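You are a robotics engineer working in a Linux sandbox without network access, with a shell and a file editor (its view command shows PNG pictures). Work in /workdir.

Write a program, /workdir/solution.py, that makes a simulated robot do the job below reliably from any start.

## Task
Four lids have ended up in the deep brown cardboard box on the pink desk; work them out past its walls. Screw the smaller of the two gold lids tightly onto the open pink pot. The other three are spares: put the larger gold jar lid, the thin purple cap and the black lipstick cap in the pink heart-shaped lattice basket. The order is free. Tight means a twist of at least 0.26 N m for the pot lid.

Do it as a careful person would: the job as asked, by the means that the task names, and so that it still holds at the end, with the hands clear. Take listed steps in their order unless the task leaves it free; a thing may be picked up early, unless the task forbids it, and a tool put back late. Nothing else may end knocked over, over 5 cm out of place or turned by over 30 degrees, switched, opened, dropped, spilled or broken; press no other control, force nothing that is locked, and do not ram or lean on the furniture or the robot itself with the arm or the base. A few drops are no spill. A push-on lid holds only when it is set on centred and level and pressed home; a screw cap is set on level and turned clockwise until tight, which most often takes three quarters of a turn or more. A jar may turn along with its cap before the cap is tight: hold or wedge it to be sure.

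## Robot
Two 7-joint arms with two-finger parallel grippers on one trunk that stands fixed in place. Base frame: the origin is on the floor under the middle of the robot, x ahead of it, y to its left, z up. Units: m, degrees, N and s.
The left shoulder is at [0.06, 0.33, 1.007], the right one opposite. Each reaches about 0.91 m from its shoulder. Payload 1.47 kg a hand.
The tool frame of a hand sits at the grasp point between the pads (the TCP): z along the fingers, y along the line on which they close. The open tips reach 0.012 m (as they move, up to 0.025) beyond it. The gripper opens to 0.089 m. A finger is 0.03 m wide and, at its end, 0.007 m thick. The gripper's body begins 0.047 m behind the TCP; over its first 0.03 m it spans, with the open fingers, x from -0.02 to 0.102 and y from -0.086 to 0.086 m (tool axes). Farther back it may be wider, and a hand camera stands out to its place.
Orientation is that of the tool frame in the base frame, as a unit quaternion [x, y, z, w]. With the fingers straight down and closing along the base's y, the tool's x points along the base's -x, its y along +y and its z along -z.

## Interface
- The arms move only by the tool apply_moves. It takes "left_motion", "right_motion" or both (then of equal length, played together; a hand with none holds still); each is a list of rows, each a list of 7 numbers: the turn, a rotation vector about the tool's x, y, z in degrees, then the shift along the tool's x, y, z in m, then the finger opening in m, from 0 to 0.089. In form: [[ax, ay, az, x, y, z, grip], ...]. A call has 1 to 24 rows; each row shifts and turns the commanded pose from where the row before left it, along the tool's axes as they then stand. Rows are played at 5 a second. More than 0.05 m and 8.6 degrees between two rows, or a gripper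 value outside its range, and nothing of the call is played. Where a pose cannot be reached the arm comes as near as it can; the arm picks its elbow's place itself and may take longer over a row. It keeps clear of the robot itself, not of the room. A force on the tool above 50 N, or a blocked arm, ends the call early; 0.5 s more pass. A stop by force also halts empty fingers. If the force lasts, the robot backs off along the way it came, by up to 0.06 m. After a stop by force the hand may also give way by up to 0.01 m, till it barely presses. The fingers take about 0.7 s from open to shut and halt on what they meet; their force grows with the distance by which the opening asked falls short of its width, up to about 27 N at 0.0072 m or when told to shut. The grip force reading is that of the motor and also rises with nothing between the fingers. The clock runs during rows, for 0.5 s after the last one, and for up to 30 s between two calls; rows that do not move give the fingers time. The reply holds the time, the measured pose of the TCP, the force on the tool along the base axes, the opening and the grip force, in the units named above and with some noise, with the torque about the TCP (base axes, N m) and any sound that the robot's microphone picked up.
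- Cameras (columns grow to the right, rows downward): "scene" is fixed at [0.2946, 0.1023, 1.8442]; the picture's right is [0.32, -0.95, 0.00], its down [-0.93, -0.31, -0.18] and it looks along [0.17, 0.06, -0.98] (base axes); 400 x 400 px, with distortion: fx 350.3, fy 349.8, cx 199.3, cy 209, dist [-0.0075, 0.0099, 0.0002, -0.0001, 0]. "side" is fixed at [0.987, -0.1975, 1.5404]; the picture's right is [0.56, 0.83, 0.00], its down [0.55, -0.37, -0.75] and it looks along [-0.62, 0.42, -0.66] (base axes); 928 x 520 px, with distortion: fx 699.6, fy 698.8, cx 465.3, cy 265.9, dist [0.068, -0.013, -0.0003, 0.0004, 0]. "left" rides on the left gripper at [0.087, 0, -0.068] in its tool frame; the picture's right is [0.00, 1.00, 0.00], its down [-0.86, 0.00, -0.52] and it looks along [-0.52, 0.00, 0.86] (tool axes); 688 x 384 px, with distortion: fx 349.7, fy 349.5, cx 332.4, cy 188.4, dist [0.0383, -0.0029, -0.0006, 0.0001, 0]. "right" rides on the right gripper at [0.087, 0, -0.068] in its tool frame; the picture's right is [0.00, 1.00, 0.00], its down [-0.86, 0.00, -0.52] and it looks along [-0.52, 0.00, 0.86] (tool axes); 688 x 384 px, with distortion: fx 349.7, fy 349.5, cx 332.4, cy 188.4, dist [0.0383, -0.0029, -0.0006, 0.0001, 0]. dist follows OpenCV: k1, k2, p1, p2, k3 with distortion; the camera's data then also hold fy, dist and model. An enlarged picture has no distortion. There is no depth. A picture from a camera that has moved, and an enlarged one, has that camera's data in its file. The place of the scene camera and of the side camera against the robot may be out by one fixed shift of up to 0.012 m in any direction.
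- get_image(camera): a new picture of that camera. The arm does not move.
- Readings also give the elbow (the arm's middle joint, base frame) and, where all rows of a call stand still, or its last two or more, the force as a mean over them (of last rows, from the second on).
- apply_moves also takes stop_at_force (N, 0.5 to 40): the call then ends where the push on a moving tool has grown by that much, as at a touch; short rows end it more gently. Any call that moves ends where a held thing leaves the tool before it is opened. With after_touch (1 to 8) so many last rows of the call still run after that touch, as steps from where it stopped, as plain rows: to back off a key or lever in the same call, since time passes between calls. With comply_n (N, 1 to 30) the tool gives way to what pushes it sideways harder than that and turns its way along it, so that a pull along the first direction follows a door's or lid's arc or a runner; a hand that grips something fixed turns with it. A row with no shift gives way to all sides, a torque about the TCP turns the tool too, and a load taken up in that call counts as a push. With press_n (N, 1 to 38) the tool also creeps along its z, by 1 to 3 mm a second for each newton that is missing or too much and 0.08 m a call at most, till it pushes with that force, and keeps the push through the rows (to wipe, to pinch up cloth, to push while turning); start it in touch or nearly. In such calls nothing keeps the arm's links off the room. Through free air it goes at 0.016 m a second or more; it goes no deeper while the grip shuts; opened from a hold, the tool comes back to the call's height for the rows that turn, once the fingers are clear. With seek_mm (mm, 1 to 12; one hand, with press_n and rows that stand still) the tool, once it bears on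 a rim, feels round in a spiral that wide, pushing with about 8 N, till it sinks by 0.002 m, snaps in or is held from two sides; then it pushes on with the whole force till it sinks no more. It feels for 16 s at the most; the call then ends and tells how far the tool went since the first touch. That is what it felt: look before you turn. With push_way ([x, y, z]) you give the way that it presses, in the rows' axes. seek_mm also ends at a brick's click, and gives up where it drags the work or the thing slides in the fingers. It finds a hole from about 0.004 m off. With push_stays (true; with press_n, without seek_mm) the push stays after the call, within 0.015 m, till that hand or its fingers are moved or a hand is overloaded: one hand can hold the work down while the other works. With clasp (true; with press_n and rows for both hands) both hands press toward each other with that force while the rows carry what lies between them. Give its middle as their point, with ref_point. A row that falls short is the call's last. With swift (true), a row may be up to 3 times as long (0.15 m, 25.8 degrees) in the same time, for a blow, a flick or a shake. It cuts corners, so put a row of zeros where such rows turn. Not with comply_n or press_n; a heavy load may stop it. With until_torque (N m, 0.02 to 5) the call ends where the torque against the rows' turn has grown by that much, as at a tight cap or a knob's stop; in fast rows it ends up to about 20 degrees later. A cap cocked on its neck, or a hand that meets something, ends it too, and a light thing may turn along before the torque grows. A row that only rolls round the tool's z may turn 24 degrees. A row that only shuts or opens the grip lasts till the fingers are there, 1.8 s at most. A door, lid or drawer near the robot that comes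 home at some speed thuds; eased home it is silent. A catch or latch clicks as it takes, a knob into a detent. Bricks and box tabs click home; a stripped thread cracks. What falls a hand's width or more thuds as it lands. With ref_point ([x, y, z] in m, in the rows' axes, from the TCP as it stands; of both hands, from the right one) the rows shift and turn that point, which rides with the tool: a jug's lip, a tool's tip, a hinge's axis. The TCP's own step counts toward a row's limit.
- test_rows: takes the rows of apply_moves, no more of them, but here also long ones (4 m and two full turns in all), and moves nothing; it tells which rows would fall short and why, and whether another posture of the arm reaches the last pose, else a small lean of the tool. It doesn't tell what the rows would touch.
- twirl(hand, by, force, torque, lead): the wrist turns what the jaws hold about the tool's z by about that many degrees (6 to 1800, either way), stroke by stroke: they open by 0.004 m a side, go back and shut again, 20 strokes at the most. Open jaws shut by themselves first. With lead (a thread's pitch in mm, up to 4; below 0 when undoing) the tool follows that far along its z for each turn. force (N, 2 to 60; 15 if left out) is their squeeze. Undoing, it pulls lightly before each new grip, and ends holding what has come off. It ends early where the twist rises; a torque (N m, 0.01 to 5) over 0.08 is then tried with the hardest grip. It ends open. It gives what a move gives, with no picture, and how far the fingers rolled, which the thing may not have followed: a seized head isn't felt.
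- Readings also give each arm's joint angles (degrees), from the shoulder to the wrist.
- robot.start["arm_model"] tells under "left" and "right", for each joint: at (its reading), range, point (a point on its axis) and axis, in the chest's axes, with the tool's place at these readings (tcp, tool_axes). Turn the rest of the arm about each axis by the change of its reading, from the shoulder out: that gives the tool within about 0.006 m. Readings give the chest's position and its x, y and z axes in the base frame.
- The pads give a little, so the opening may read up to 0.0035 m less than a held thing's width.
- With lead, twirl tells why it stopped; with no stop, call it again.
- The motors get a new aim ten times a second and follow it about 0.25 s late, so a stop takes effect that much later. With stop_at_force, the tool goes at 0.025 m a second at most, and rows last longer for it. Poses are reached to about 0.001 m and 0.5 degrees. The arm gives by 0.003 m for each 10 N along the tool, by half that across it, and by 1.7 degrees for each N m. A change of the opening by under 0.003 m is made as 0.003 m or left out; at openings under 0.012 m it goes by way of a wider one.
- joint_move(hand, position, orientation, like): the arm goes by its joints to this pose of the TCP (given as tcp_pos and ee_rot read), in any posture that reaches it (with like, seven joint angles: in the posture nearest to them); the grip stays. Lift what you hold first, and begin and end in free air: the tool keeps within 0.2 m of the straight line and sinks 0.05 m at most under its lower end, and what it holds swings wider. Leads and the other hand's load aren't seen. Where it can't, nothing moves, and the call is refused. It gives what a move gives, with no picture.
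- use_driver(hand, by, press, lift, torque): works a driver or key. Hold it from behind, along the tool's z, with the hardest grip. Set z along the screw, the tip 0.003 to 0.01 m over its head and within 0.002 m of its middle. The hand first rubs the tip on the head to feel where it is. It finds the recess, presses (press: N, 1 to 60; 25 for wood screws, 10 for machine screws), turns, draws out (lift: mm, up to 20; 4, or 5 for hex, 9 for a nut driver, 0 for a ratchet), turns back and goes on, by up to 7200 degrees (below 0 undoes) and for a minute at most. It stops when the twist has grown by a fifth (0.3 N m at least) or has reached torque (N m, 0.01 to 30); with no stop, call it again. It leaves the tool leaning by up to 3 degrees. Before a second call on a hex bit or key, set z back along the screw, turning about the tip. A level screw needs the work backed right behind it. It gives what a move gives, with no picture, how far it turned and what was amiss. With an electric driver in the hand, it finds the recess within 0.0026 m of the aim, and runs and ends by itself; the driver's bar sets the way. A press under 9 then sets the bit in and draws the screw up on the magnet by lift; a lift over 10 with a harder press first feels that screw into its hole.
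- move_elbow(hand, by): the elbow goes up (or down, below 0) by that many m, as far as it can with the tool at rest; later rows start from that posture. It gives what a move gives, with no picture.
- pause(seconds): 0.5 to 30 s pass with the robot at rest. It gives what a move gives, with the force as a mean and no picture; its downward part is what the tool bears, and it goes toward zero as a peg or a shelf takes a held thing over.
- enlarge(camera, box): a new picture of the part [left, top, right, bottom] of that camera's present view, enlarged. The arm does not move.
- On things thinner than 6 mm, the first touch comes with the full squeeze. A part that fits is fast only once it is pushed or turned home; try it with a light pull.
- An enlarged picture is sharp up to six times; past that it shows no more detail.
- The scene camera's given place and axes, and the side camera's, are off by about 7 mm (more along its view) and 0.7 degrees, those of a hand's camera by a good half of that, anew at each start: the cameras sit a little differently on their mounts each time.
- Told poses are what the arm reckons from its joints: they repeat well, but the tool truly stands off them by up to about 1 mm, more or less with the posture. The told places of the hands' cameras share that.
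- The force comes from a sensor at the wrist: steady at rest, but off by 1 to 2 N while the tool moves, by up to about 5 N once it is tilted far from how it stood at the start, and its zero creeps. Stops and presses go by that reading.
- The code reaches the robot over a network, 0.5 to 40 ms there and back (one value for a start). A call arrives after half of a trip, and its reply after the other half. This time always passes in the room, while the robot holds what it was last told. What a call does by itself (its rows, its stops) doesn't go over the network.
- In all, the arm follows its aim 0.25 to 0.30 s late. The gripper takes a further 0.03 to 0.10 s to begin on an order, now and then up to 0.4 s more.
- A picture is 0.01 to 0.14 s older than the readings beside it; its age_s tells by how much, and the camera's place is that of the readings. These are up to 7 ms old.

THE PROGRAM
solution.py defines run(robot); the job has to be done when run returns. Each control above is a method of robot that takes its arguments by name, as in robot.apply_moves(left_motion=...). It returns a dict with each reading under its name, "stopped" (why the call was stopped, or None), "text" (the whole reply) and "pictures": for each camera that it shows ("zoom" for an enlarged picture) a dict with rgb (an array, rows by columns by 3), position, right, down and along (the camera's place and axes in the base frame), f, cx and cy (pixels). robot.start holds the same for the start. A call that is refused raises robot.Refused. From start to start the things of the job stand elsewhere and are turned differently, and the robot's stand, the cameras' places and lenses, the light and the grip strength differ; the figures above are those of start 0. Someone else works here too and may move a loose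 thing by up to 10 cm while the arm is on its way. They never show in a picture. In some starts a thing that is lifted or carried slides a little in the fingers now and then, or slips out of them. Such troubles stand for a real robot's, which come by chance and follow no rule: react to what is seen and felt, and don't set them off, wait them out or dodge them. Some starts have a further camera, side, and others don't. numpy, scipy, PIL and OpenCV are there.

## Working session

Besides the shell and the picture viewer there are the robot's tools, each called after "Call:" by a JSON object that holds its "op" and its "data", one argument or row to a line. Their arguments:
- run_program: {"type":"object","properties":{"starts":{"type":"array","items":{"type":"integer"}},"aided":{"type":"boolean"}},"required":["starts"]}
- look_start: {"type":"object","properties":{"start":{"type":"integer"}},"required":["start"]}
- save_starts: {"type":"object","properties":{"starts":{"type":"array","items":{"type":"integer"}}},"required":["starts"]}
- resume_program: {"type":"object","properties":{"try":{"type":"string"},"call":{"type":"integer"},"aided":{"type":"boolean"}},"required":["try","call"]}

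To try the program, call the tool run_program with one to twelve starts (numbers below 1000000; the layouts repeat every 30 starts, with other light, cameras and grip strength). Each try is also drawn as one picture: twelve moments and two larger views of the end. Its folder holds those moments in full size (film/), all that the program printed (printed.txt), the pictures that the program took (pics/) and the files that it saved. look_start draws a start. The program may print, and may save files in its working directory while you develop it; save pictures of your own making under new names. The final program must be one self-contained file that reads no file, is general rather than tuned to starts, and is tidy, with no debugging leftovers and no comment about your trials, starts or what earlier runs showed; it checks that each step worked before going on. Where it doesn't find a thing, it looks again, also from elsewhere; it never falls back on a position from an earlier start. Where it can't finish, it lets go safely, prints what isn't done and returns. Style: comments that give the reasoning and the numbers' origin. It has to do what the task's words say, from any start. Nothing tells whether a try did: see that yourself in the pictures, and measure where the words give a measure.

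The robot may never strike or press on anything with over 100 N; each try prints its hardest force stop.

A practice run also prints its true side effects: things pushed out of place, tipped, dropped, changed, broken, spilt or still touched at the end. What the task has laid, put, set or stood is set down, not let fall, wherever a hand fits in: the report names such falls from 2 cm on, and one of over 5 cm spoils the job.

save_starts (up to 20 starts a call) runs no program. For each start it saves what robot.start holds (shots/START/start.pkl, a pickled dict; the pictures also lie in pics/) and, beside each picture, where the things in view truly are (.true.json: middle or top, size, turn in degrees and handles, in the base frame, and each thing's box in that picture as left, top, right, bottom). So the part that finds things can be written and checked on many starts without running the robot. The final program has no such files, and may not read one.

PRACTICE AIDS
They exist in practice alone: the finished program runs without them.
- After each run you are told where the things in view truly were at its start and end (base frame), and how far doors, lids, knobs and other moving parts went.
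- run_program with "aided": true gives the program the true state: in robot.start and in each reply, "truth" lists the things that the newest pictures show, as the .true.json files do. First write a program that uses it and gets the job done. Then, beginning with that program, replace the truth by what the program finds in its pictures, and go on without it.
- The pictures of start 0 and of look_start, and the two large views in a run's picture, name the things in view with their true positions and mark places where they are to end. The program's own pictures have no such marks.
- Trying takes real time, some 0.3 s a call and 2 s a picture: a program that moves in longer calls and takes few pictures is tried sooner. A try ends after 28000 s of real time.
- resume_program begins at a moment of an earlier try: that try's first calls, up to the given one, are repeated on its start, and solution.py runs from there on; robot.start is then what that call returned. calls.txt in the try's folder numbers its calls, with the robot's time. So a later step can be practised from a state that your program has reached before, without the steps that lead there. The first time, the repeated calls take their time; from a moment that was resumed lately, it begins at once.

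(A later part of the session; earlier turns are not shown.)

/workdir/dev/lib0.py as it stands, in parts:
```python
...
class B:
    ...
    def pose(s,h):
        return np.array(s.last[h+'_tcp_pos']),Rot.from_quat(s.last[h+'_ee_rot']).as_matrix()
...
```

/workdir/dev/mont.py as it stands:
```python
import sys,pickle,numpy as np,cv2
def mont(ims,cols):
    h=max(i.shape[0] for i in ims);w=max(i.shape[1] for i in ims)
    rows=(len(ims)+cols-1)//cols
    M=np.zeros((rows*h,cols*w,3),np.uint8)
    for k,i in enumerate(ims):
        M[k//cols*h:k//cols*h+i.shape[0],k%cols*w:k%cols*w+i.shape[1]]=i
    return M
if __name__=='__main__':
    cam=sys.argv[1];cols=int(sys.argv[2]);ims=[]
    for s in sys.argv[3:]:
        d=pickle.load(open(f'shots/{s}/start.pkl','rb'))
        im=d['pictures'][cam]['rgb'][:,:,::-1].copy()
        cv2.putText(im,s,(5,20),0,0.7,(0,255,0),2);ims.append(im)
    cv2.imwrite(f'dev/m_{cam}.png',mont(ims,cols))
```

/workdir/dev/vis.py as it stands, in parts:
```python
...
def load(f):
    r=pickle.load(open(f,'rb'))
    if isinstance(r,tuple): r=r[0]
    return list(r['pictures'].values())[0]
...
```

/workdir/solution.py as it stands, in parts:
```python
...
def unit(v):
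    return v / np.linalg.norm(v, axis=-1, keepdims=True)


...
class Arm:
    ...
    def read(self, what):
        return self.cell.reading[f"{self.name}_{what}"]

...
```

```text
right [0.58 0.02 0.82] 0.34 -70 -15 back 0 True [-0.1  0.6 -0.5] [42.1, 25.9, 23.3, 82.4, -55.5, 87.2, 109.9] [0.173, -0.2, 1.249] 9.0
right [0.58 0.02 0.82] 0.34 -70 25 back 0 True [-0.  -1.3 -0.1] [18.9, 41.0, 24.8, 47.8, -21.7, 92.0, 73.2] [0.269, -0.2351, 1.197] 11.2
right [0.58 0.02 0.82] 0.36 0 0 back 0 True [-0.5 -0.2  0.2] [-1.3, -1.3, 34.9, 112.3, 1.7, 37.7, -1.4] [0.0969, -0.301, 1.3011] 14.2
right [0.58 0.02 0.82] 0.34 70 25 back 0 True [ 0.4  0.4 -0.4] [20.7, 43.4, 36.3, 47.0, -18.8, 91.9, -57.2] [0.266, -0.219, 1.1911] 17.2
right [0.58 0.02 0.82] 0.34 70 -15 back 0 True [0.2 0.1 1.3] [-29.1, 33.1, 52.5, 84.9, 21.2, 71.4, -92.8] [0.243, -0.3839, 1.235] 19.2
right [0.62 0.02 0.82] 0.27 0 0 back 0 True [ 0.  -0.3 -0.1] [-0.1, 11.6, 33.1, 114.1, -12.8, 25.4, 8.8] [0.1621, -0.301, 1.2849] 22.4
right [0.473 0.029 0.82 ] 0.26 0 0 back 0 True [-0.3 -0.1 -0.3] [4.9, -12.4, 36.7, 138.9, 17.7, 20.5, -13.2] [0.035, -0.301, 1.302] 24.6
left [0.666 0.204 0.82 ] 0.34 -70 -15 back 0 True [-0.  -0.1  0.2] [28.2, 36.7, -62.7, 82.7, 73.8, 101.9, -116.1] [0.253, 0.2791, 1.227] 31.6
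left [0.666 0.204 0.82 ] 0.34 -70 25 back 0 True [-0.5 -0.2 -1.4] [43.1, 50.3, -67.2, 49.7, 52.0, 100.1, -83.3] [0.2672, 0.2032, 1.179] 33.9
left [0.666 0.204 0.82 ] 0.36 0 0 back 0 True [ 0.6 -0.2  0.8] [91.2, 48.7, -105.7, 108.7, 65.8, 63.8, -39.6] [0.1061, 0.1181, 1.2109] 36.9
left [0.666 0.204 0.82 ] 0.34 70 25 back 0 True [-0.4  0.5 -0.2] [39.8, 58.2, -85.4, 50.4, 57.6, 101.8, 43.7] [0.286, 0.2099, 1.1581] 39.9
left [0.666 0.204 0.82 ] 0.34 70 -15 back 0 True [-0.3  0.3  1.5] [85.9, 83.0, -108.7, 84.7, 46.6, 82.0, 53.2] [0.1299, 0.045, 1.0589] 41.9
left [0.713 0.387 0.82 ] 0.29 0 0 back 0 True [ 0.5 -0.7 -1.2] [66.6, 48.6, -91.8, 108.2, 70.7, 54.6, -41.7] [0.1949, 0.15, 1.2019] 44.3
left [0.713 0.387 0.82 ] 0.29 60 -10 back 0 True [-0.1 -0.5 -0.4] [68.1, 79.3, -100.4, 91.3, 51.6, 68.3, 42.6] [0.215, 0.084, 1.0708] 47.1
left [0.62 0.02 0.82] 0.29 0 0 back 0 True [-0.1  0.7  1.2] [104.0, 50.1, -95.6, 111.5, 72.1, 56.1, -43.2] [0.0569, 0.103, 1.199] 50.7

start 22: the program ran to its end; ended at 54 s after 52 calls; force stops 0; side effects: none; picture: runs/015_start22/film.png
truly, at the start (base frame, m): rose balm pot middle [0.407, -0.239, 0.797], turned 55.0 degrees; jar lid middle [0.595, -0.03, 0.786], turned -90.0 degrees; lattice basket top [0.663, 0.287, 0.779], turned -90.0 degrees; lipstick cap middle [0.535, -0.08, 0.8], turned -90.0 degrees; marker cap middle [0.525, -0.02, 0.808], turned -90.0 degrees; finger ring middle [0.479, 0.152, 0.798], turned -79.0 degrees; gold hair clip middle [0.395, 0.132, 0.78], turned -2.0 degrees; finger ring middle [0.477, 0.182, 0.798], turned -84.0 degrees; finger ring middle [0.522, 0.157, 0.798], turned -82.0 degrees; finger ring middle [0.477, 0.213, 0.798], turned -93.0 degrees; finger ring middle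 [0.518, 0.184, 0.798], turned -81.0 degrees; finger ring middle [0.477, 0.244, 0.798], turned -94.0 degrees; finger ring middle [0.519, 0.214, 0.798], turned -80.0 degrees; ring tray middle [0.496, 0.229, 0.791], turned -87.0 degrees; finger ring middle [0.513, 0.247, 0.798], turned -79.0 degrees; finger ring middle [0.475, 0.271, 0.798], turned -78.0 degrees
truly, at the end (base frame, m): rose balm pot middle [0.407, -0.239, 0.797], turned 55.0 degrees; jar lid middle [0.595, -0.03, 0.786], turned -90.0 degrees; lattice basket top [0.663, 0.287, 0.779], turned -90.0 degrees; lipstick cap middle [0.535, -0.08, 0.8], turned -90.0 degrees; marker cap middle [0.525, -0.02, 0.808], turned -90.0 degrees; finger ring middle [0.471, 0.302, 0.798], turned -88.0 degrees; finger ring middle [0.475, 0.271, 0.798], turned -78.0 degrees; finger ring middle [0.477, 0.244, 0.798], turned -94.0 degrees; finger ring middle [0.513, 0.305, 0.798], turned -86.0 degrees; finger ring middle [0.512, 0.272, 0.798], turned -92.0 degrees; finger ring middle [0.477, 0.213, 0.798], turned -93.0 degrees; finger ring middle [0.513, 0.247, 0.798], turned -79.0 degrees; finger ring middle [0.477, 0.182, 0.798], turned -84.0 degrees; ring tray middle [0.496, 0.229, 0.791], turned -87.0 degrees; finger ring middle [0.519, 0.214, 0.798], turned -80.0 degrees; finger ring middle [0.518, 0.184, 0.798], turned -81.0 degrees
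truly, parts that move: pink desk upper left drawer slides from 0 (shut) to 220 (open) mm: 0 at the start, 0 to 0 on the way, 0 at the end; calculator seven key slides from 0 (shut) to 3 (open) mm: -0 at the start, -0 to -0 on the way, -0 at the end; calculator four key slides from 0 (shut) to 3 (open) mm: -0 at the start, -0 to -0 on the way, -0 at the end; card terminal ok key slides from 0 (shut) to 3 (open) mm: -0 at the start, -0 to -0 on the way, -0 at the end
[ 0.57 -0.08  0.82] [0.663 0.287 0.82 ] [ 0.407 -0.239  0.797]
right [ 0.53 -0.08  0.82] 0.34 -70 -15 back 0 True [-0.6 -0.2  0.3] [18.0, 10.1, 43.5, 104.3, -51.4, 85.8, 116.0] [0.133, -0.268, 1.289] 9.8
right [ 0.53 -0.08  0.82] 0.34 -70 25 back 0 True [-0.1 -1.   0.1] [-4.0, 15.6, 33.1, 86.8, -14.3, 78.2, 73.0] [0.183, -0.3099, 1.2769] 11.9
right [ 0.53 -0.08  0.82] 0.36 0 0 back 0 True [ 0.1  0.6 -0.3] [4.9, -20.4, 20.9, 130.0, 13.0, 38.7, -9.6] [0.002, -0.316, 1.2991] 14.9
right [ 0.53 -0.08  0.82] 0.34 70 25 back 0 True [-0.  -0.3  0.4] [15.0, 14.2, 19.9, 87.1, 0.7, 76.8, -64.0] [0.171, -0.282, 1.279] 17.9
right [ 0.53 -0.08  0.82] 0.34 70 -15 back 0 True [0.9 0.3 0.9] [-9.8, 7.6, 8.7, 104.8, 44.7, 80.5, -112.3] [0.1499, -0.338, 1.291] 19.9
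right [ 0.57 -0.08  0.82] 0.27 0 0 back 0 True [-1.6  0.1 -1.4] [-11.8, -8.9, 38.0, 134.2, 13.4, 22.3, -9.5] [0.0621, -0.2971, 1.303] 23.2
right [ 0.407 -0.239  0.82 ] 0.26 0 0 back 0 True [ 0.8 -1.1  1. ] [-2.3, -59.4, 18.5, 168.8, 27.2, 40.1, -19.8] [-0.1659, -0.304, 1.199] 25.8
left [0.616 0.103 0.82 ] 0.34 -70 -15 back 0 True [0.8 0.3 0.9] [18.5, 21.6, -28.8, 89.0, 55.5, 87.2, -112.6] [0.2111, 0.3061, 1.263] 31.7
left [0.616 0.103 0.82 ] 0.34 -70 25 back 0 True [-0.1  0.1 -0.4] [43.9, 33.4, -30.5, 61.5, 22.0, 87.6, -74.8] [0.2221, 0.2109, 1.227] 33.9
left [0.616 0.103 0.82 ] 0.36 0 0 back 0 True [0.6 0.2 0.3] [56.8, -6.8, -33.3, 117.1, -6.7, 37.8, 4.7] [0.0891, 0.338, 1.303] 36.9
left [0.616 0.103 0.82 ] 0.34 70 25 back 0 True [-0.3 -0.8 -0.1] [42.0, 34.7, -38.7, 62.5, 15.9, 85.8, 56.3] [0.2307, 0.22, 1.225] 39.9
left [0.616 0.103 0.82 ] 0.34 70 -15 back 0 True [0.8 0.2 0. ] [89.2, 27.3, -52.3, 91.6, -26.3, 71.3, 97.2] [0.104, 0.1679, 1.253] 42.2
left [0.663 0.287 0.82 ] 0.29 0 0 back 0 True [ 0.1 -0.1 -0.5] [93.4, -23.1, -84.3, 122.4, -43.1, 33.9, 29.8] [0.119, 0.437, 1.2791] 44.6
left [0.663 0.287 0.82 ] 0.29 60 -10 back 0 True [-0.  -0.7  0.2] [83.6, 29.3, -71.1, 106.8, -15.0, 51.3, 82.3] [0.1269, 0.1781, 1.2538] 47.4
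left [ 0.57 -0.08  0.82] 0.29 0 0 back 0 True [0.4 0.3 0.6] [80.8, 10.1, -43.6, 113.7, 13.6, 28.2, -9.2] [0.1101, 0.2481, 1.2892] 50.9

start 29: the program ran to its end; ended at 53 s after 52 calls; force stops 0; side effects: none; picture: runs/015_start29/film.png
truly, at the start (base frame, m): rose balm pot middle [0.354, 0.15, 0.797], turned 154.0 degrees; jar lid middle [0.545, 0.07, 0.786], turned -90.0 degrees; lattice basket top [0.613, 0.387, 0.779], turned -90.0 degrees; lipstick cap middle [0.485, 0.02, 0.8], turned -90.0 degrees; marker cap middle [0.475, 0.08, 0.808], turned -90.0 degrees; finger ring middle [0.427, 0.313, 0.798], turned -93.0 degrees; finger ring middle [0.427, 0.344, 0.798], turned -94.0 degrees; finger ring middle [0.425, 0.371, 0.798], turned -78.0 degrees; finger ring middle [0.427, 0.282, 0.798], turned -84.0 degrees; finger ring middle [0.464, 0.347, 0.798], turned -79.0 degrees; finger ring middle [0.421, 0.402, 0.798], turned -88.0 degrees; finger ring middle [0.469, 0.314, 0.798], turned -80.0 degrees; finger ring middle [0.429, 0.251, 0.798], turned -79.0 degrees; finger ring middle [0.462, 0.372, 0.798], turned -92.0 degrees; finger ring middle [0.468, 0.284, 0.798], turned -81.0 degrees; ring tray middle [0.446, 0.329, 0.791], turned -87.0 degrees
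truly, at the end (base frame, m): rose balm pot middle [0.354, 0.15, 0.797], turned 154.0 degrees; jar lid middle [0.545, 0.07, 0.786], turned -90.0 degrees; lattice basket top [0.613, 0.387, 0.779], turned -90.0 degrees; lipstick cap middle [0.485, 0.02, 0.8], turned -90.0 degrees; marker cap middle [0.475, 0.08, 0.808], turned -90.0 degrees; finger ring middle [0.427, 0.344, 0.798], turned -94.0 degrees; finger ring middle [0.427, 0.313, 0.798], turned -93.0 degrees; finger ring middle [0.425, 0.371, 0.798], turned -78.0 degrees; finger ring middle [0.427, 0.282, 0.798], turned -84.0 degrees; finger ring middle [0.421, 0.402, 0.798], turned -88.0 degrees; finger ring middle [0.429, 0.251, 0.798], turned -79.0 degrees; finger ring middle [0.464, 0.347, 0.798], turned -79.0 degrees; finger ring middle [0.469, 0.314, 0.798], turned -80.0 degrees; finger ring middle [0.462, 0.372, 0.798], turned -92.0 degrees; finger ring middle [0.468, 0.284, 0.798], turned -81.0 degrees; ring tray middle [0.446, 0.329, 0.791], turned -87.0 degrees
truly, parts that move: pink desk upper left drawer slides from 0 (shut) to 220 (open) mm: 0 at the start, 0 to 0 on the way, 0 at the end; card terminal ok key slides from 0 (shut) to 3 (open) mm: -0 at the start, -0 to -0 on the way, -0 at the end
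[0.52 0.02 0.82] [0.613 0.387 0.82 ] [0.354 0.15  0.797]
right [0.48 0.02 0.82] 0.34 -70 -15 back 0 True [-0.3  0.4 -0.6] [-48.4, -25.7, 105.1, 104.6, -23.3, 68.6, 97.3] [0.0049, -0.192, 1.265] 8.2
right [0.48 0.02 0.82] 0.34 -70 25 back 0 True [-0.2  0.1 -0. ] [-99.6, -26.9, 120.5, 82.0, 18.3, 80.5, 52.3] [0.131, -0.1841, 1.256] 10.4
right [0.48 0.02 0.82] 0.36 0 0 back 0 True [-0.  -0.5 -0. ] [-78.5, 29.0, 127.2, 125.7, -37.7, 45.6, 26.9] [0.1239, -0.4339, 1.279] 13.4
right [0.48 0.02 0.82] 0.34 70 25 back 0 True [-0.2  0.3 -0.5] [-8.7, 38.0, 77.6, 81.1, -32.5, 85.1, -43.9] [0.255, -0.308, 1.231] 16.4
right [0.48 0.02 0.82] 0.34 70 -15 back 0 True [ 0.3 -0.3  1.4] [-55.1, 62.0, 98.0, 104.4, -19.3, 67.9, -67.1] [0.2492, -0.51, 1.1509] 18.4
right [0.52 0.02 0.82] 0.27 0 0 back 0 True [-0.4 -0.1 -0.7] [-81.4, 10.2, 119.0, 131.5, -20.8, 23.5, 15.1] [0.109, -0.35, 1.3] 21.6
right [0.354 0.15  0.82 ] 0.26 0 0 back 0 True [ 0.4 -0.2 -0.3] [-70.3, 11.0, 128.5, 135.5, -21.5, 21.2, 15.8] [0.107, -0.339, 1.3009] 23.9
left [0.566 0.204 0.82 ] 0.34 -70 -15 back 0 True [ 0.5 -0.1 -0.1] [90.6, -41.9, -87.3, 110.3, 4.3, 64.7, -84.0] [0.1151, 0.5229, 1.227] 31.3
left [0.566 0.204 0.82 ] 0.34 -70 25 back 0 True [-1.1 -0.  -0.8] [142.4, -24.4, -110.1, 89.5, -18.4, 78.6, -51.1] [0.199, 0.3752, 1.266] 33.5
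left [0.566 0.204 0.82 ] 0.36 0 0 back 0 True [0.  0.3 0.1] [126.0, 41.4, -126.4, 128.8, 50.7, 53.7, -35.7] [-0.006, 0.167, 1.2471] 36.5
left [0.566 0.204 0.82 ] 0.34 70 25 back 0 True [-0.3  0.1 -0.6] [70.4, 45.0, -91.8, 87.1, 41.4, 88.8, 37.2] [0.179, 0.1537, 1.2151] 39.5
left [0.566 0.204 0.82 ] 0.34 70 -15 back 0 True [-0.  -0.1 -0.2] [110.3, 76.8, -106.7, 108.2, 34.2, 73.8, 56.1] [0.009, 0.048, 1.088] 41.7
left [0.613 0.387 0.82 ] 0.29 0 0 back 0 True [ 0.4  0.7 -0.7] [106.2, 25.1, -115.8, 131.9, 42.7, 33.6, -30.2] [0.0769, 0.2171, 1.2821] 44.1
left [0.613 0.387 0.82 ] 0.29 60 -10 back 0 True [-0.6 -1.1  0.9] [89.7, 68.1, -99.9, 115.9, 37.8, 57.5, 46.6] [0.113, 0.0621, 1.125] 46.9
left [0.52 0.02 0.82] 0.29 0 0 back 0 True [-0.4  0.5 -0. ] [142.7, 29.2, -113.7, 131.6, 48.7, 36.5, -34.4] [-0.0098, 0.2161, 1.273] 50.5
```

```bash
cd /workdir
cat > dev/src/20_picture.py <<'EOF'
# ---------------------------------------------------------------------------- pictures


class Picture:
    """A camera picture that maps between pixels and the base frame."""

    def __init__(self, data):
        self.rgb = np.ascontiguousarray(data["rgb"], np.uint8)
        self.focal = np.array([data["f"], data.get("fy", data["f"])])
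        self.middle = np.array([data["cx"], data["cy"]])
        self.lens = np.array(data.get("dist") or [0.0] * 5, float)
        self.told = (np.array(data["position"], float),
                     Rotation.from_matrix(np.array([data["right"], data["down"], data["along"]]).T).as_matrix())
        self.place, self.axes = self.told
        self.colour = cv2.GaussianBlur(self.rgb.astype(np.float32), (0, 0), 0.7)

    def correct(self, error):
        """Apply a mounting error: a shift (m) and a turn (rad), both in the camera's own axes."""
        place, axes = self.told
        self.place, self.axes = place + axes @ error[:3], axes @ Rotation.from_rotvec(error[3:]).as_matrix()
        return self

    def pixels(self, points):
        local = (points - self.place) @ self.axes
        # Far outside the picture the lens formula folds back, so such points are held at its border.
        x, y = np.moveaxis(np.clip(local[..., :2] / np.maximum(local[..., 2:], 1e-3), -1.5, 1.5), -1, 0)
        k1, k2, p1, p2, k3 = self.lens
        r2 = x * x + y * y
        radial = 1 + r2 * (k1 + r2 * (k2 + r2 * k3))
        return np.stack([x * radial + 2 * p1 * x * y + p2 * (r2 + 2 * x * x),
                         y * radial + 2 * p2 * x * y + p1 * (r2 + 2 * y * y)], -1) * self.focal + self.middle

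    def own_rays(self, pixels):
        matrix = np.array([[self.focal[0], 0, self.middle[0]], [0, self.focal[1], self.middle[1]], [0, 0, 1]])
        flat = cv2.undistortPoints(np.asarray(pixels, float).reshape(-1, 1, 2), matrix, self.lens)[:, 0]
        return unit(np.c_[flat, np.ones(len(flat))])

    def on_level(self, pixels, z):
        rays = self.own_rays(pixels) @ self.axes.T
        return self.place + rays * ((z - self.place[2]) / rays[:, 2:])


def mounting_error(pictures):
    """Find how a hand camera truly sits on its mount: the rays of one feature in two pictures must meet."""
    sift = cv2.SIFT_create(contrastThreshold=0.02)
    features = [sift.detectAndCompute(cv2.cvtColor(p.rgb, cv2.COLOR_RGB2GRAY), None) for p in pictures]
    pairs = []
    for a, b in itertools.combinations(range(len(pictures)), 2):
        (keys_a, looks_a), (keys_b, looks_b) = features[a], features[b]
        if min(len(keys_a), len(keys_b)) < 2:
            continue
        good = [m for m, n in cv2.BFMatcher().knnMatch(looks_a, looks_b, k=2) if m.distance < 0.75 * n.distance]
        if good:
            # OpenCV's SIFT reports its points a quarter of a pixel too far right and down.
            pairs.append((a, b, pictures[a].own_rays(np.array([keys_a[m.queryIdx].pt for m in good]) - 0.25),
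                          pictures[b].own_rays(np.array([keys_b[m.trainIdx].pt for m in good]) - 0.25)))
    # Unknowns in units of their told spread: the mount (4 mm, 0.4 degrees), then each arm pose.
    spread = np.repeat([[0.003, 0.005]] + [[0.0004, 0.0007]] * len(pictures), 3, axis=1)

    def misses(unknowns):
        errors = unknowns.reshape(-1, 6) * spread
        for picture, own in zip(pictures, errors[1:]):
            picture.correct(errors[0] + own)
        found = []
        for a, b, rays_a, rays_b in pairs:
            base = unit(pictures[b].place - pictures[a].place)
            across_a, across_b = np.cross(base, rays_a @ pictures[a].axes.T), np.cross(base, rays_b @ pictures[b].axes.T)
            miss = np.cross(across_a, across_b) @ base / np.sqrt((across_a ** 2 + across_b ** 2).sum(1))
            found.append(miss * pictures[a].focal[0])
        return np.concatenate(found)

    unknowns = np.zeros(spread.size)
    for scale in (6.0, 3.0, 1.5, 0.8, 0.5, 0.5):  # pixels; false matches lose their weight step by step
        weight = 1 / (1 + (misses(unknowns) / scale) ** 2) / scale
        unknowns = least_squares(lambda u: np.r_[weight * misses(u), u], unknowns, method="lm").x
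    m = misses(unknowns)
    return unknowns[:6] * spread[0], m, unknowns
EOF
cat > dev/data.py <<'EOF'
import glob,json,cv2,numpy as np,pickle,os,sys,types
def src(*names):
    m=types.ModuleType('s');sys.modules['s']=m
    txt='\n'.join(open(f).read() for f in sorted(glob.glob('/workdir/dev/src/*.py')) if not names or any(n in f for n in names))
    open('/tmp/built.py','w').write(txt)
    exec(compile(txt,'/tmp/built.py','exec'),m.__dict__);return m
def pic(f):
    c=json.load(open(f[:-4]+'.json'));c['rgb']=cv2.imread(f)[:,:,::-1].copy();return c
RUNS=sorted(glob.glob('/workdir/runs/01[45]_start*'),key=lambda d:int(d.split('start')[-1]))
def views(d,cam): return [pic(f) for f in sorted(glob.glob(f'{d}/pics/*_{cam}.png')) if not os.path.basename(f).startswith('000')]
def truth(s):
    T={}
    for f in glob.glob(f'/workdir/shots/{s%30}/pics/*.true.json'):
        for t in json.load(open(f))['things']: T[t['name']]=np.array(t.get('centre',t.get('top')))
    box=T['marker cap']-[-.045,.06,0];box[2]=.775
    o=lambda x,y,z:box+[x,y,z]
    return dict(box=box,basket=o(.093,.367,0),jar=o(.025,.05,.011),lid=o(.03,-.06,.011),black=o(-.035,0,.025),purple=o(-.045,.06,.0335),pot=T['rose balm pot'])
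EOF
cat > dev/t_cal.py <<'EOF'
import sys,time;sys.path.insert(0,'/workdir/dev')
from data import *
S=src('00','10','20')
for d in RUNS:
    for cam in('right','left'):
        P=[S.Picture(v) for v in views(d,cam)]
        t=time.time();e,m,u=S.mounting_error(P[:5]);t=time.time()-t
        e2,m2,u2=S.mounting_error(P)
        f=lambda e:np.r_[e[:3]*1000,np.degrees(e[3:])].round(2)
        print(d[-8:],cam,f(e),'n',len(m),(abs(m)<1).sum(),'med',np.median(abs(m[abs(m)<2])).round(2),'view rms',u[6:].std().round(1),'all:',f(e2-e),round(t,1))
EOF
python3 dev/t_cal.py
```

```text
5_start0 right [-0.6  -3.2   0.3  -0.15  0.54 -0.05] n 539 183 med 0.16 view rms 0.2 all: [-0.07 -0.13 -2.51 -0.01 -0.    0.02] 1.0
5_start0 left [-0.92  1.13  0.06  0.07  0.01 -0.28] n 728 370 med 0.11 view rms 0.2 all: [-0.15 -0.14 -3.85 -0.01  0.01 -0.03] 1.0
4_start1 right [ 0.11 -1.54  0.3  -0.4   0.16 -0.13] n 849 392 med 0.1 view rms 0.2 all: [ 0.08  0.06  1.27  0.01 -0.    0.02] 1.0
4_start1 left [ 2.17 -2.45 -0.33  0.69  0.11  0.04] n 857 552 med 0.1 view rms 0.2 all: [ 0.22 -0.02 -2.82  0.01 -0.03  0.11] 1.1
5_start2 right [-0.09 -1.51 -0.14 -0.04 -0.2   0.07] n 556 164 med 0.13 view rms 0.1 all: [-0.28  0.07 -3.29  0.02  0.02 -0.07] 0.9
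5_start2 left [ 0.26  3.76 -0.63  0.07 -0.05  0.37] n 753 459 med 0.1 view rms 0.4 all: [-0.18 -0.02 -0.84 -0.01  0.03 -0.06] 1.2
5_start3 right [ 4.11 -4.49 -0.19  0.14  0.57 -0.07] n 408 148 med 0.23 view rms 0.2 all: [ 0.34 -0.51 -2.   -0.06 -0.04  0.08] 0.9
5_start3 left [ 1.34  4.72 -0.16  0.45  0.49  0.24] n 831 495 med 0.12 view rms 0.4 all: [ 0.45 -0.27 -4.02 -0.06 -0.05 -0.03] 1.1
5_start4 right [ 0.99  1.34 -0.03 -0.2   0.33  0.05] n 567 100 med 0.53 view rms 0.2 all: [ 0.61  0.56 -0.88  0.04 -0.04  0.08] 1.0
5_start4 left [ 7.74 -0.08 -0.18  0.28  0.11 -0.17] n 781 398 med 0.12 view rms 0.3 all: [-0.15 -0.23  5.11 -0.03 -0.   -0.08] 1.2
5_start5 right [ 0.44 -1.62 -0.21  0.13 -0.23  0.28] n 402 179 med 0.13 view rms 0.2 all: [-0.04 -0.18  4.05 -0.01  0.01 -0.02] 0.9
5_start5 left [-0.52 -0.31  0.3   0.11  0.45  0.32] n 793 503 med 0.11 view rms 0.2 all: [-0.04 -0.1   4.25 -0.01  0.01  0.02] 1.1
5_start6 right [ 0.76 -0.61 -0.21  0.01  0.18 -0.11] n 591 239 med 0.14 view rms 0.2 all: [-0.13  0.04 -1.9   0.01  0.01 -0.01] 1.0
5_start6 left [ 1.06 -0.88 -0.56 -0.15 -0.11 -0.34] n 701 356 med 0.13 view rms 0.3 all: [ 0.02 -0.13 -4.96 -0.01  0.   -0.06] 1.1
5_start7 right [ 2.09  1.    0.08 -0.02  0.    0.06] n 334 143 med 0.16 view rms 0.2 all: [-0.26 -0.1   0.14 -0.01  0.    0.05] 0.9
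5_start7 left [-2.1  -1.72  0.02  0.17 -0.21  0.17] n 725 345 med 0.12 view rms 0.2 all: [-0.35  0.38  1.65  0.05  0.04 -0.07] 1.1
_start10 right [ 4.47  0.55 -0.06 -0.19  0.13  0.55] n 565 203 med 0.15 view rms 0.2 all: [ 0.05 -0.35 -0.65 -0.03 -0.01  0.07] 1.0
_start10 left [ 1.26  0.74 -0.68 -0.53  0.21 -0.02] n 877 516 med 0.12 view rms 0.2 all: [-0.13  0.   -6.47 -0.01  0.02 -0.02] 1.2
_start14 right [-1.12  0.56  0.36  0.12  0.53 -0.03] n 616 208 med 0.22 view rms 0.3 all: [-0.44  0.18 -1.8   0.02  0.04 -0.1 ] 1.0
_start14 left [ 1.64  2.17 -0.52 -0.21  0.06 -0.05] n 780 433 med 0.11 view rms 0.2 all: [-0.08 -0.01 -2.42 -0.   -0.    0.08] 1.1
_start22 right [ 1.17  0.46 -0.21 -0.48  0.46  0.05] n 566 179 med 0.23 view rms 0.3 all: [-0.07  0.19  0.9   0.03  0.01 -0.01] 1.0
_start22 left [-1.12 -2.76  0.29  0.07  0.25  0.09] n 798 497 med 0.11 view rms 0.2 all: [ 0.04  0.26 -0.56  0.03 -0.02  0.08] 1.1
_start29 right [-0.5  -1.53 -0.02 -0.22  0.19  0.45] n 485 146 med 0.26 view rms 0.2 all: [ 0.28 -0.36 -5.14 -0.04 -0.02 -0.03] 1.0
_start29 left [-3.1  -3.66 -0.49 -0.07 -0.23  0.11] n 745 475 med 0.12 view rms 0.2 all: [-0.1   0.03 -2.54  0.01  0.02 -0.09] 1.2
```

```bash
cd /workdir && python3 - <<'EOF'
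import sys;sys.path.insert(0,'dev')
from data import *
from mont import mont
S=src('00','10','20')
ims=[]
for d in RUNS:
    s=int(d.split('start')[-1]);T=truth(s)
    v=views(d,'right')[5];p=S.Picture(v)
    c=p.pixels(T['box']+[0,0,.02]).astype(int)
    im=v['rgb'][c[1]-110:c[1]+110,c[0]-140:c[0]+140].astype(np.float32)
    l=np.log(cv2.GaussianBlur(im,(0,0),1.0)+6)
    u=l[...,0]-l[...,1];w=l[...,2]-l[...,1]
    g=lambda a,lo,hi:np.repeat(np.clip((a-lo)/(hi-lo)*255,0,255)[...,None],3,2).astype(np.uint8)
    ims.append(np.hstack([im[:,:,::-1].astype(np.uint8),g(w,-1.3,.5)]))
    def col(P):
        q=p.pixels(P).round().astype(int);a=p.colour[q[1]-2:q[1]+3,q[0]-2:q[0]+3].mean((0,1));L=np.log(a+6)
        return f'{a.round().astype(int)} {L[0]-L[1]:.2f} {L[2]-L[1]:.2f}'
    print(s,'floor',col(T['box']+[-.03,-.07,.004]),'| jar',col(T['jar']+[0,0,.007]),'| lid',col(T['lid']+[0,0,.007]),'| blk',col(T['black']+[0,0,.021]),'| pur',col(T['purple']+[0,0,.029]),'| desk',col(T['box']+[.0,-.19,0]))
cv2.imwrite('dev/m.png',mont(ims,3))
EOF
```

```text
0 floor [104  80  50] 0.25 -0.43 | jar [166 136  59] 0.19 -0.77 | lid [81 55 20] 0.35 -0.87 | blk [38 32 32] 0.15 -0.01 | pur [108  84 143] 0.23 0.50 | desk [33 27 25] 0.17 -0.05
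1 floor [96 79 53] 0.18 -0.37 | jar [239 216 110] 0.10 -0.65 | lid [120  92  42] 0.25 -0.72 | blk [58 55 59] 0.05 0.07 | pur [158 137 242] 0.14 0.55 | desk [50 47 49] 0.04 0.04
2 floor [105  81  47] 0.24 -0.49 | jar [191 159  66] 0.18 -0.83 | lid [93 66 23] 0.31 -0.91 | blk [46 39 37] 0.13 -0.06 | pur [130 104 161] 0.21 0.42 | desk [39 33 29] 0.13 -0.13
3 floor [137 110  69] 0.21 -0.44 | jar [206 175  77] 0.16 -0.78 | lid [99 73 29] 0.28 -0.83 | blk [51 45 44] 0.10 -0.02 | pur [120  95 153] 0.22 0.46 | desk [40 36 33] 0.09 -0.07
4 floor [128 108  77] 0.16 -0.32 | jar [208 185  96] 0.12 -0.63 | lid [105  79  36] 0.26 -0.71 | blk [51 48 51] 0.05 0.05 | pur [62 43 66] 0.32 0.38 | desk [34 32 34] 0.05 0.05
5 floor [84 62 33] 0.28 -0.56 | jar [192 161  66] 0.17 -0.84 | lid [93 67 23] 0.31 -0.90 | blk [45 39 37] 0.12 -0.06 | pur [129 104 166] 0.21 0.45 | desk [101  54  54] 0.57 -0.01
6 floor [93 70 39] 0.27 -0.52 | jar [235 201  89] 0.15 -0.78 | lid [111  80  31] 0.30 -0.84 | blk [56 50 48] 0.11 -0.03 | pur [162 134 208] 0.18 0.42 | desk [95 54 53] 0.53 -0.00
7 floor [103  86  59] 0.17 -0.35 | jar [179 158  77] 0.12 -0.68 | lid [81 62 26] 0.25 -0.76 | blk [38 35 39] 0.07 0.08 | pur [113  96 167] 0.15 0.52 | desk [25 25 26] 0.02 0.03
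10 floor [120  96  61] 0.21 -0.42 | jar [204 172  78] 0.16 -0.75 | lid [91 65 26] 0.31 -0.81 | blk [44 38 38] 0.12 -0.00 | pur [108  88 138] 0.20 0.43 | desk [81 41 43] 0.61 0.03
14 floor [128  96  57] 0.27 -0.48 | jar [221 182  79] 0.19 -0.79 | lid [115  80  30] 0.35 -0.87 | blk [59 50 48] 0.14 -0.03 | pur [156 125 197] 0.22 0.44 | desk [47 40 35] 0.13 -0.11
22 floor [76 61 39] 0.19 -0.40 | jar [211 194  97] 0.08 -0.67 | lid [98 77 34] 0.22 -0.73 | blk [50 48 52] 0.02 0.07 | pur [133 116 203] 0.13 0.54 | desk [83 52 57] 0.42 0.08
29 floor [177 143  92] 0.20 -0.42 | jar [243 210  99] 0.14 -0.72 | lid [130  96  41] 0.29 -0.78 | blk [64 56 57] 0.11 0.02 | pur [183 154 235] 0.16 0.41 | desk [49 46 43] 0.07 -0.05
```

View /workdir/dev/m.png

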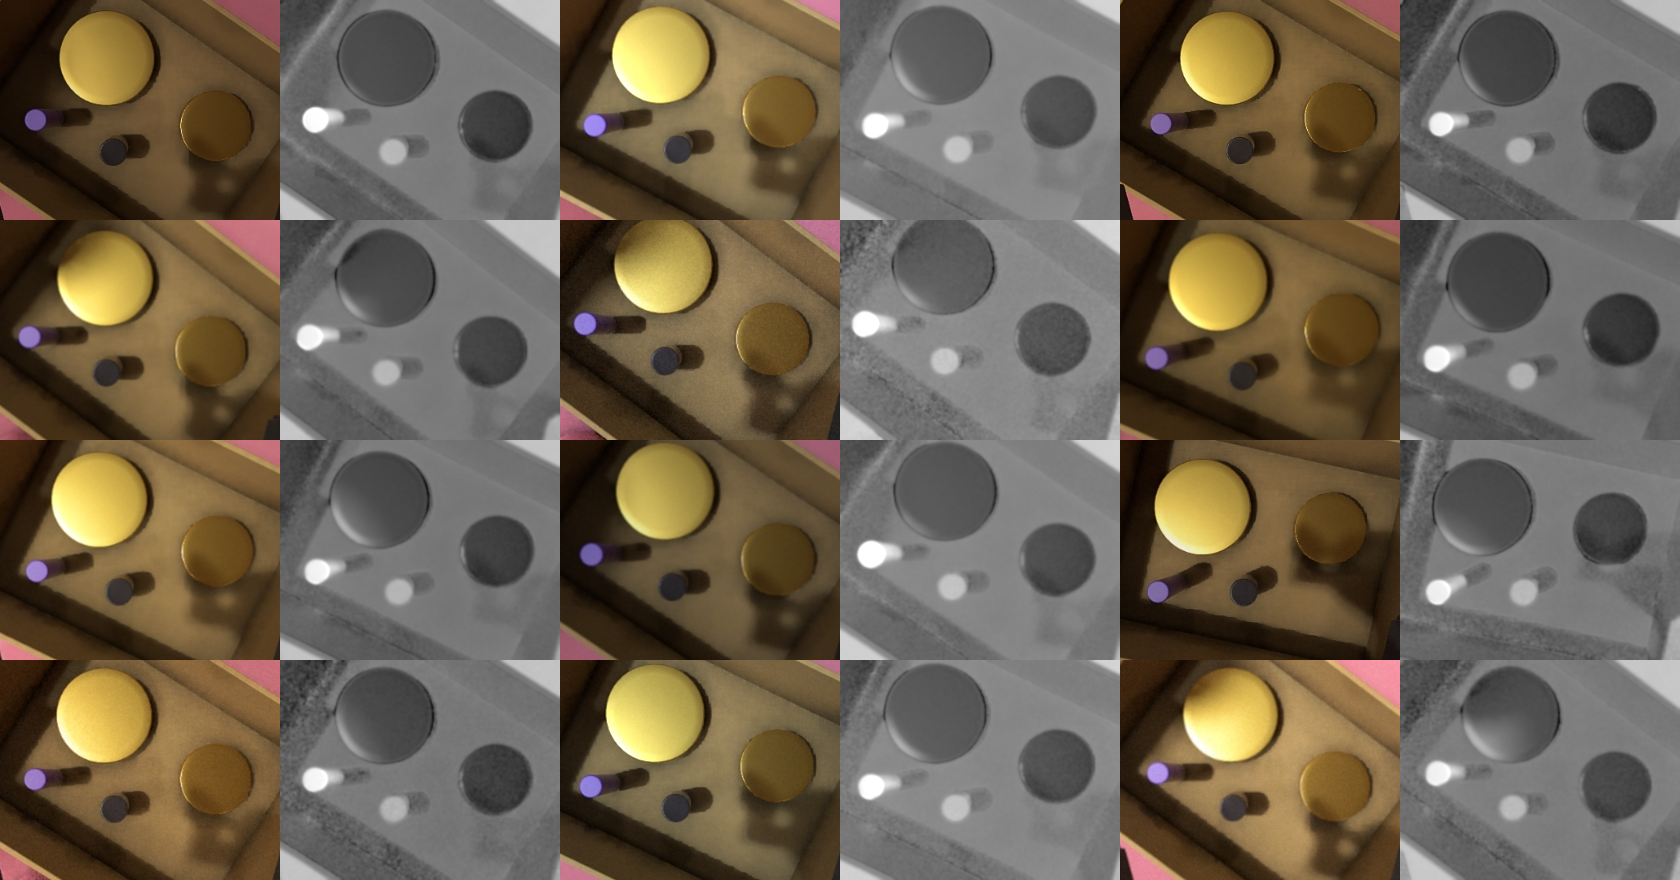

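```bash
cd /workdir && python3 - <<'EOF'
import sys;sys.path.insert(0,'dev')
from data import *
from mont import mont
S=src('00','10','20')
def calibrated(d,cam):
    P=[S.Picture(v) for v in views(d,cam)];e=S.mounting_error(P)[0]
    return [p.correct(e) for p in P]
def plane(p,o,u,v,n,m,res):
    a,b=np.meshgrid((np.arange(n)-n/2)*res,(np.arange(m)-m/2)*res)
    uv=p.pixels(np.array(o)+a[...,None]*np.array(u)+b[...,None]*np.array(v)).astype(np.float32)
    im=cv2.remap(p.rgb[:,:,::-1].copy(),uv[...,0],uv[...,1],cv2.INTER_CUBIC)
    k=int(round(.01/res))
    for i in range(n//2%k,n,k):
        for j in range(m//2%k,m,k): im[j-1:j+1,i-1:i+1]=(0,255,0)
    cv2.drawMarker(im,(n//2,m//2),(255,0,0),0,15)
    return im
d=RUNS[1];T=truth(1);P=calibrated(d,'left');b=T['basket']
ims=[plane(P[5],b+[0,0,z],[0,-1,0],[-1,0,0],720,480,.00025) for z in(.004,.075,.122)]
# side views from the earlier close-ups (start 0, same camera as run 015)
P0=calibrated(RUNS[0],'left');e=S.mounting_error(P0)[0];b=truth(0)['basket']
from vis import load
for i,x in((0,-.047),(0,.043)):
    q=S.Picture(load(f'runs/003_start0/bk{i}.pkl')).correct(e)
    ims.append(plane(q,b+[x,0,.07],[0,-1,0],[0,0,-1],720,640,.00025))
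q=S.Picture(load(f'runs/003_start0/bk5.pkl')).correct(e)
ims.append(plane(q,b+[0,-.073,.07],[1,0,0],[0,0,-1],720,640,.00025))
cv2.imwrite('dev/m.png',cv2.resize(mont(ims,3),None,fx=.9,fy=.9,interpolation=cv2.INTER_AREA))
EOF
```

```text
Traceback (most recent call last):
  File "<stdin>", line 23, in <module>
  File "/tmp/built.py", line 71, in __init__
    self.lens = np.array(data.get("dist") or [0.0] * 5, float)
                         ^^^^^^^^^^^^^^^^^^^^^^^^^^^^^
ValueError: The truth value of an array with more than one element is ambiguous. Use a.any() or a.all()
```

View /workdir/dev/m.png

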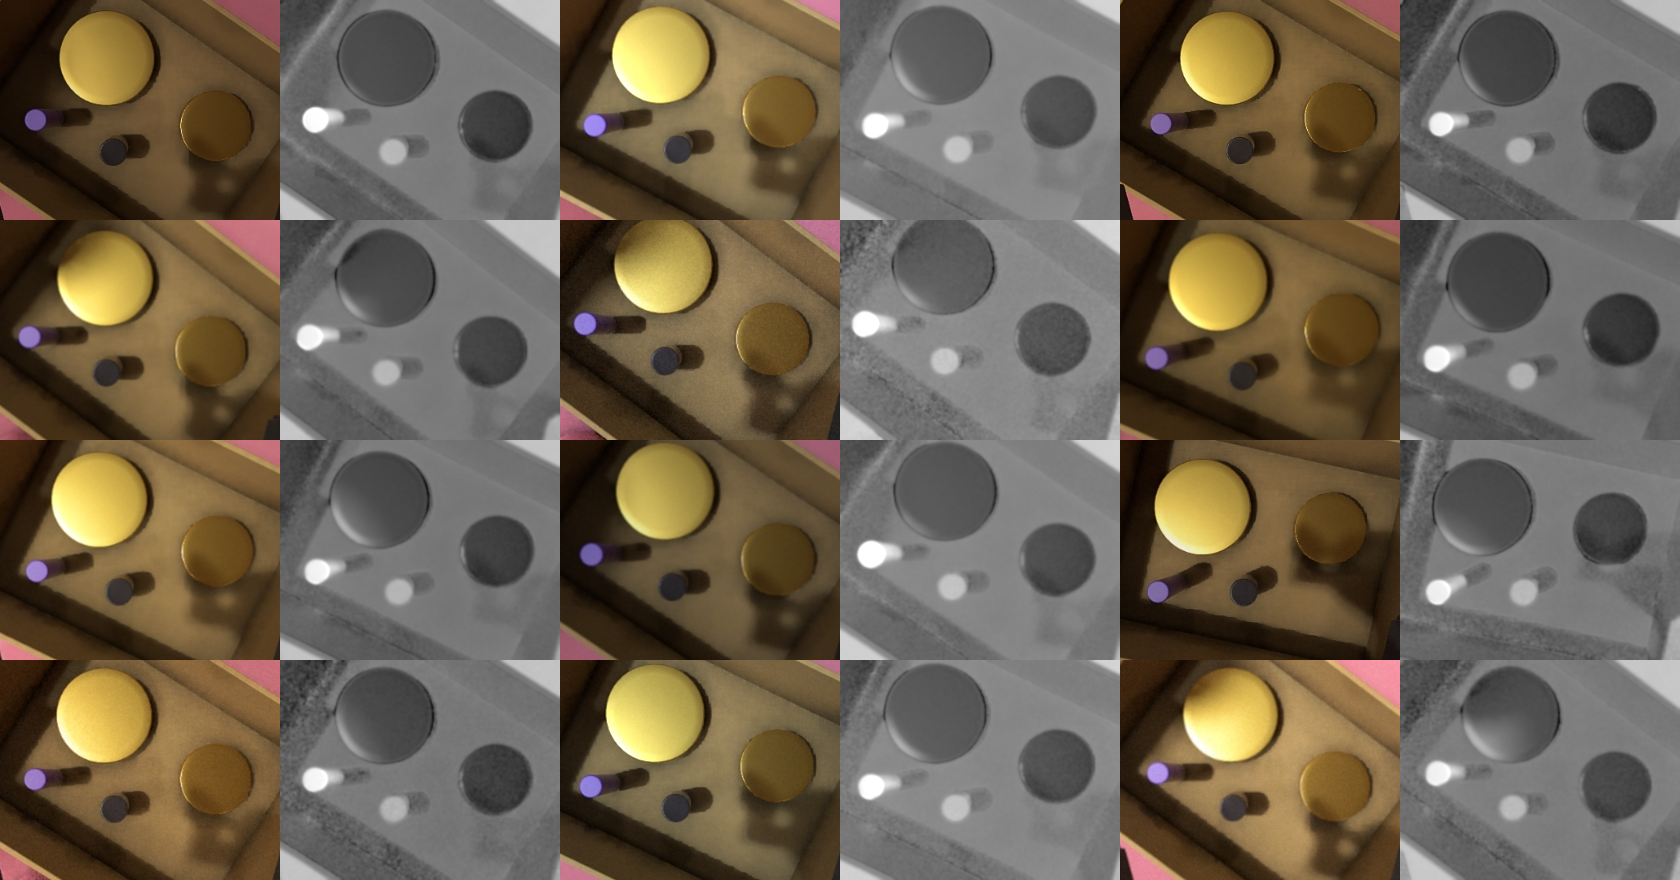

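```bash
cd /workdir && sed -i 's/np.array(data.get("dist") or \[0.0\] \* 5, float)/np.array(data.get("dist", np.zeros(5)), float)/' dev/src/20_picture.py && cat >> dev/data.py <<'EOF'
def plane(p,o,u,v,n,m,res):
    a,b=np.meshgrid((np.arange(n)-n/2)*res,(np.arange(m)-m/2)*res)
    uv=p.pixels(np.array(o)+a[...,None]*np.array(u)+b[...,None]*np.array(v)).astype(np.float32)
    im=cv2.remap(p.rgb[:,:,::-1].copy(),uv[...,0],uv[...,1],cv2.INTER_CUBIC)
    k=int(round(.01/res))
    for i in range(n//2%k,n,k):
        for j in range(m//2%k,m,k): im[j-1:j+1,i-1:i+1]=(0,255,0)
    cv2.drawMarker(im,(n//2,m//2),(255,0,0),0,15)
    return im
EOF
python3 - <<'EOF'
import sys;sys.path.insert(0,'dev')
from data import *
from mont import mont
S=src('00','10','20')
E={}
for d in RUNS:
    for cam in('left','right'):
        E[d,cam]=S.mounting_error([S.Picture(v) for v in views(d,cam)])[0]
pickle.dump(E,open('dev/E.pkl','wb'))
calibrated=lambda d,cam:[S.Picture(v).correct(E[d,cam]) for v in views(d,cam)]
d=RUNS[1];T=truth(1);P=calibrated(d,'left');b=T['basket']
ims=[plane(P[5],b+[0,0,z],[0,-1,0],[-1,0,0],720,480,.00025) for z in(.004,.075,.122)]
e=E[RUNS[0],'left'];b=truth(0)['basket']
from vis import load
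for i,x in((0,-.047),(0,.043)):
    q=S.Picture(load(f'runs/003_start0/bk{i}.pkl')).correct(e)
    ims.append(plane(q,b+[x,0,.07],[0,-1,0],[0,0,-1],720,640,.00025))
q=S.Picture(load(f'runs/003_start0/bk5.pkl')).correct(e)
ims.append(plane(q,b+[0,-.073,.07],[1,0,0],[0,0,-1],720,640,.00025))
cv2.imwrite('dev/m.png',cv2.resize(mont(ims,3),None,fx=.9,fy=.9,interpolation=cv2.INTER_AREA))
EOF
```

```text
(no output)
```

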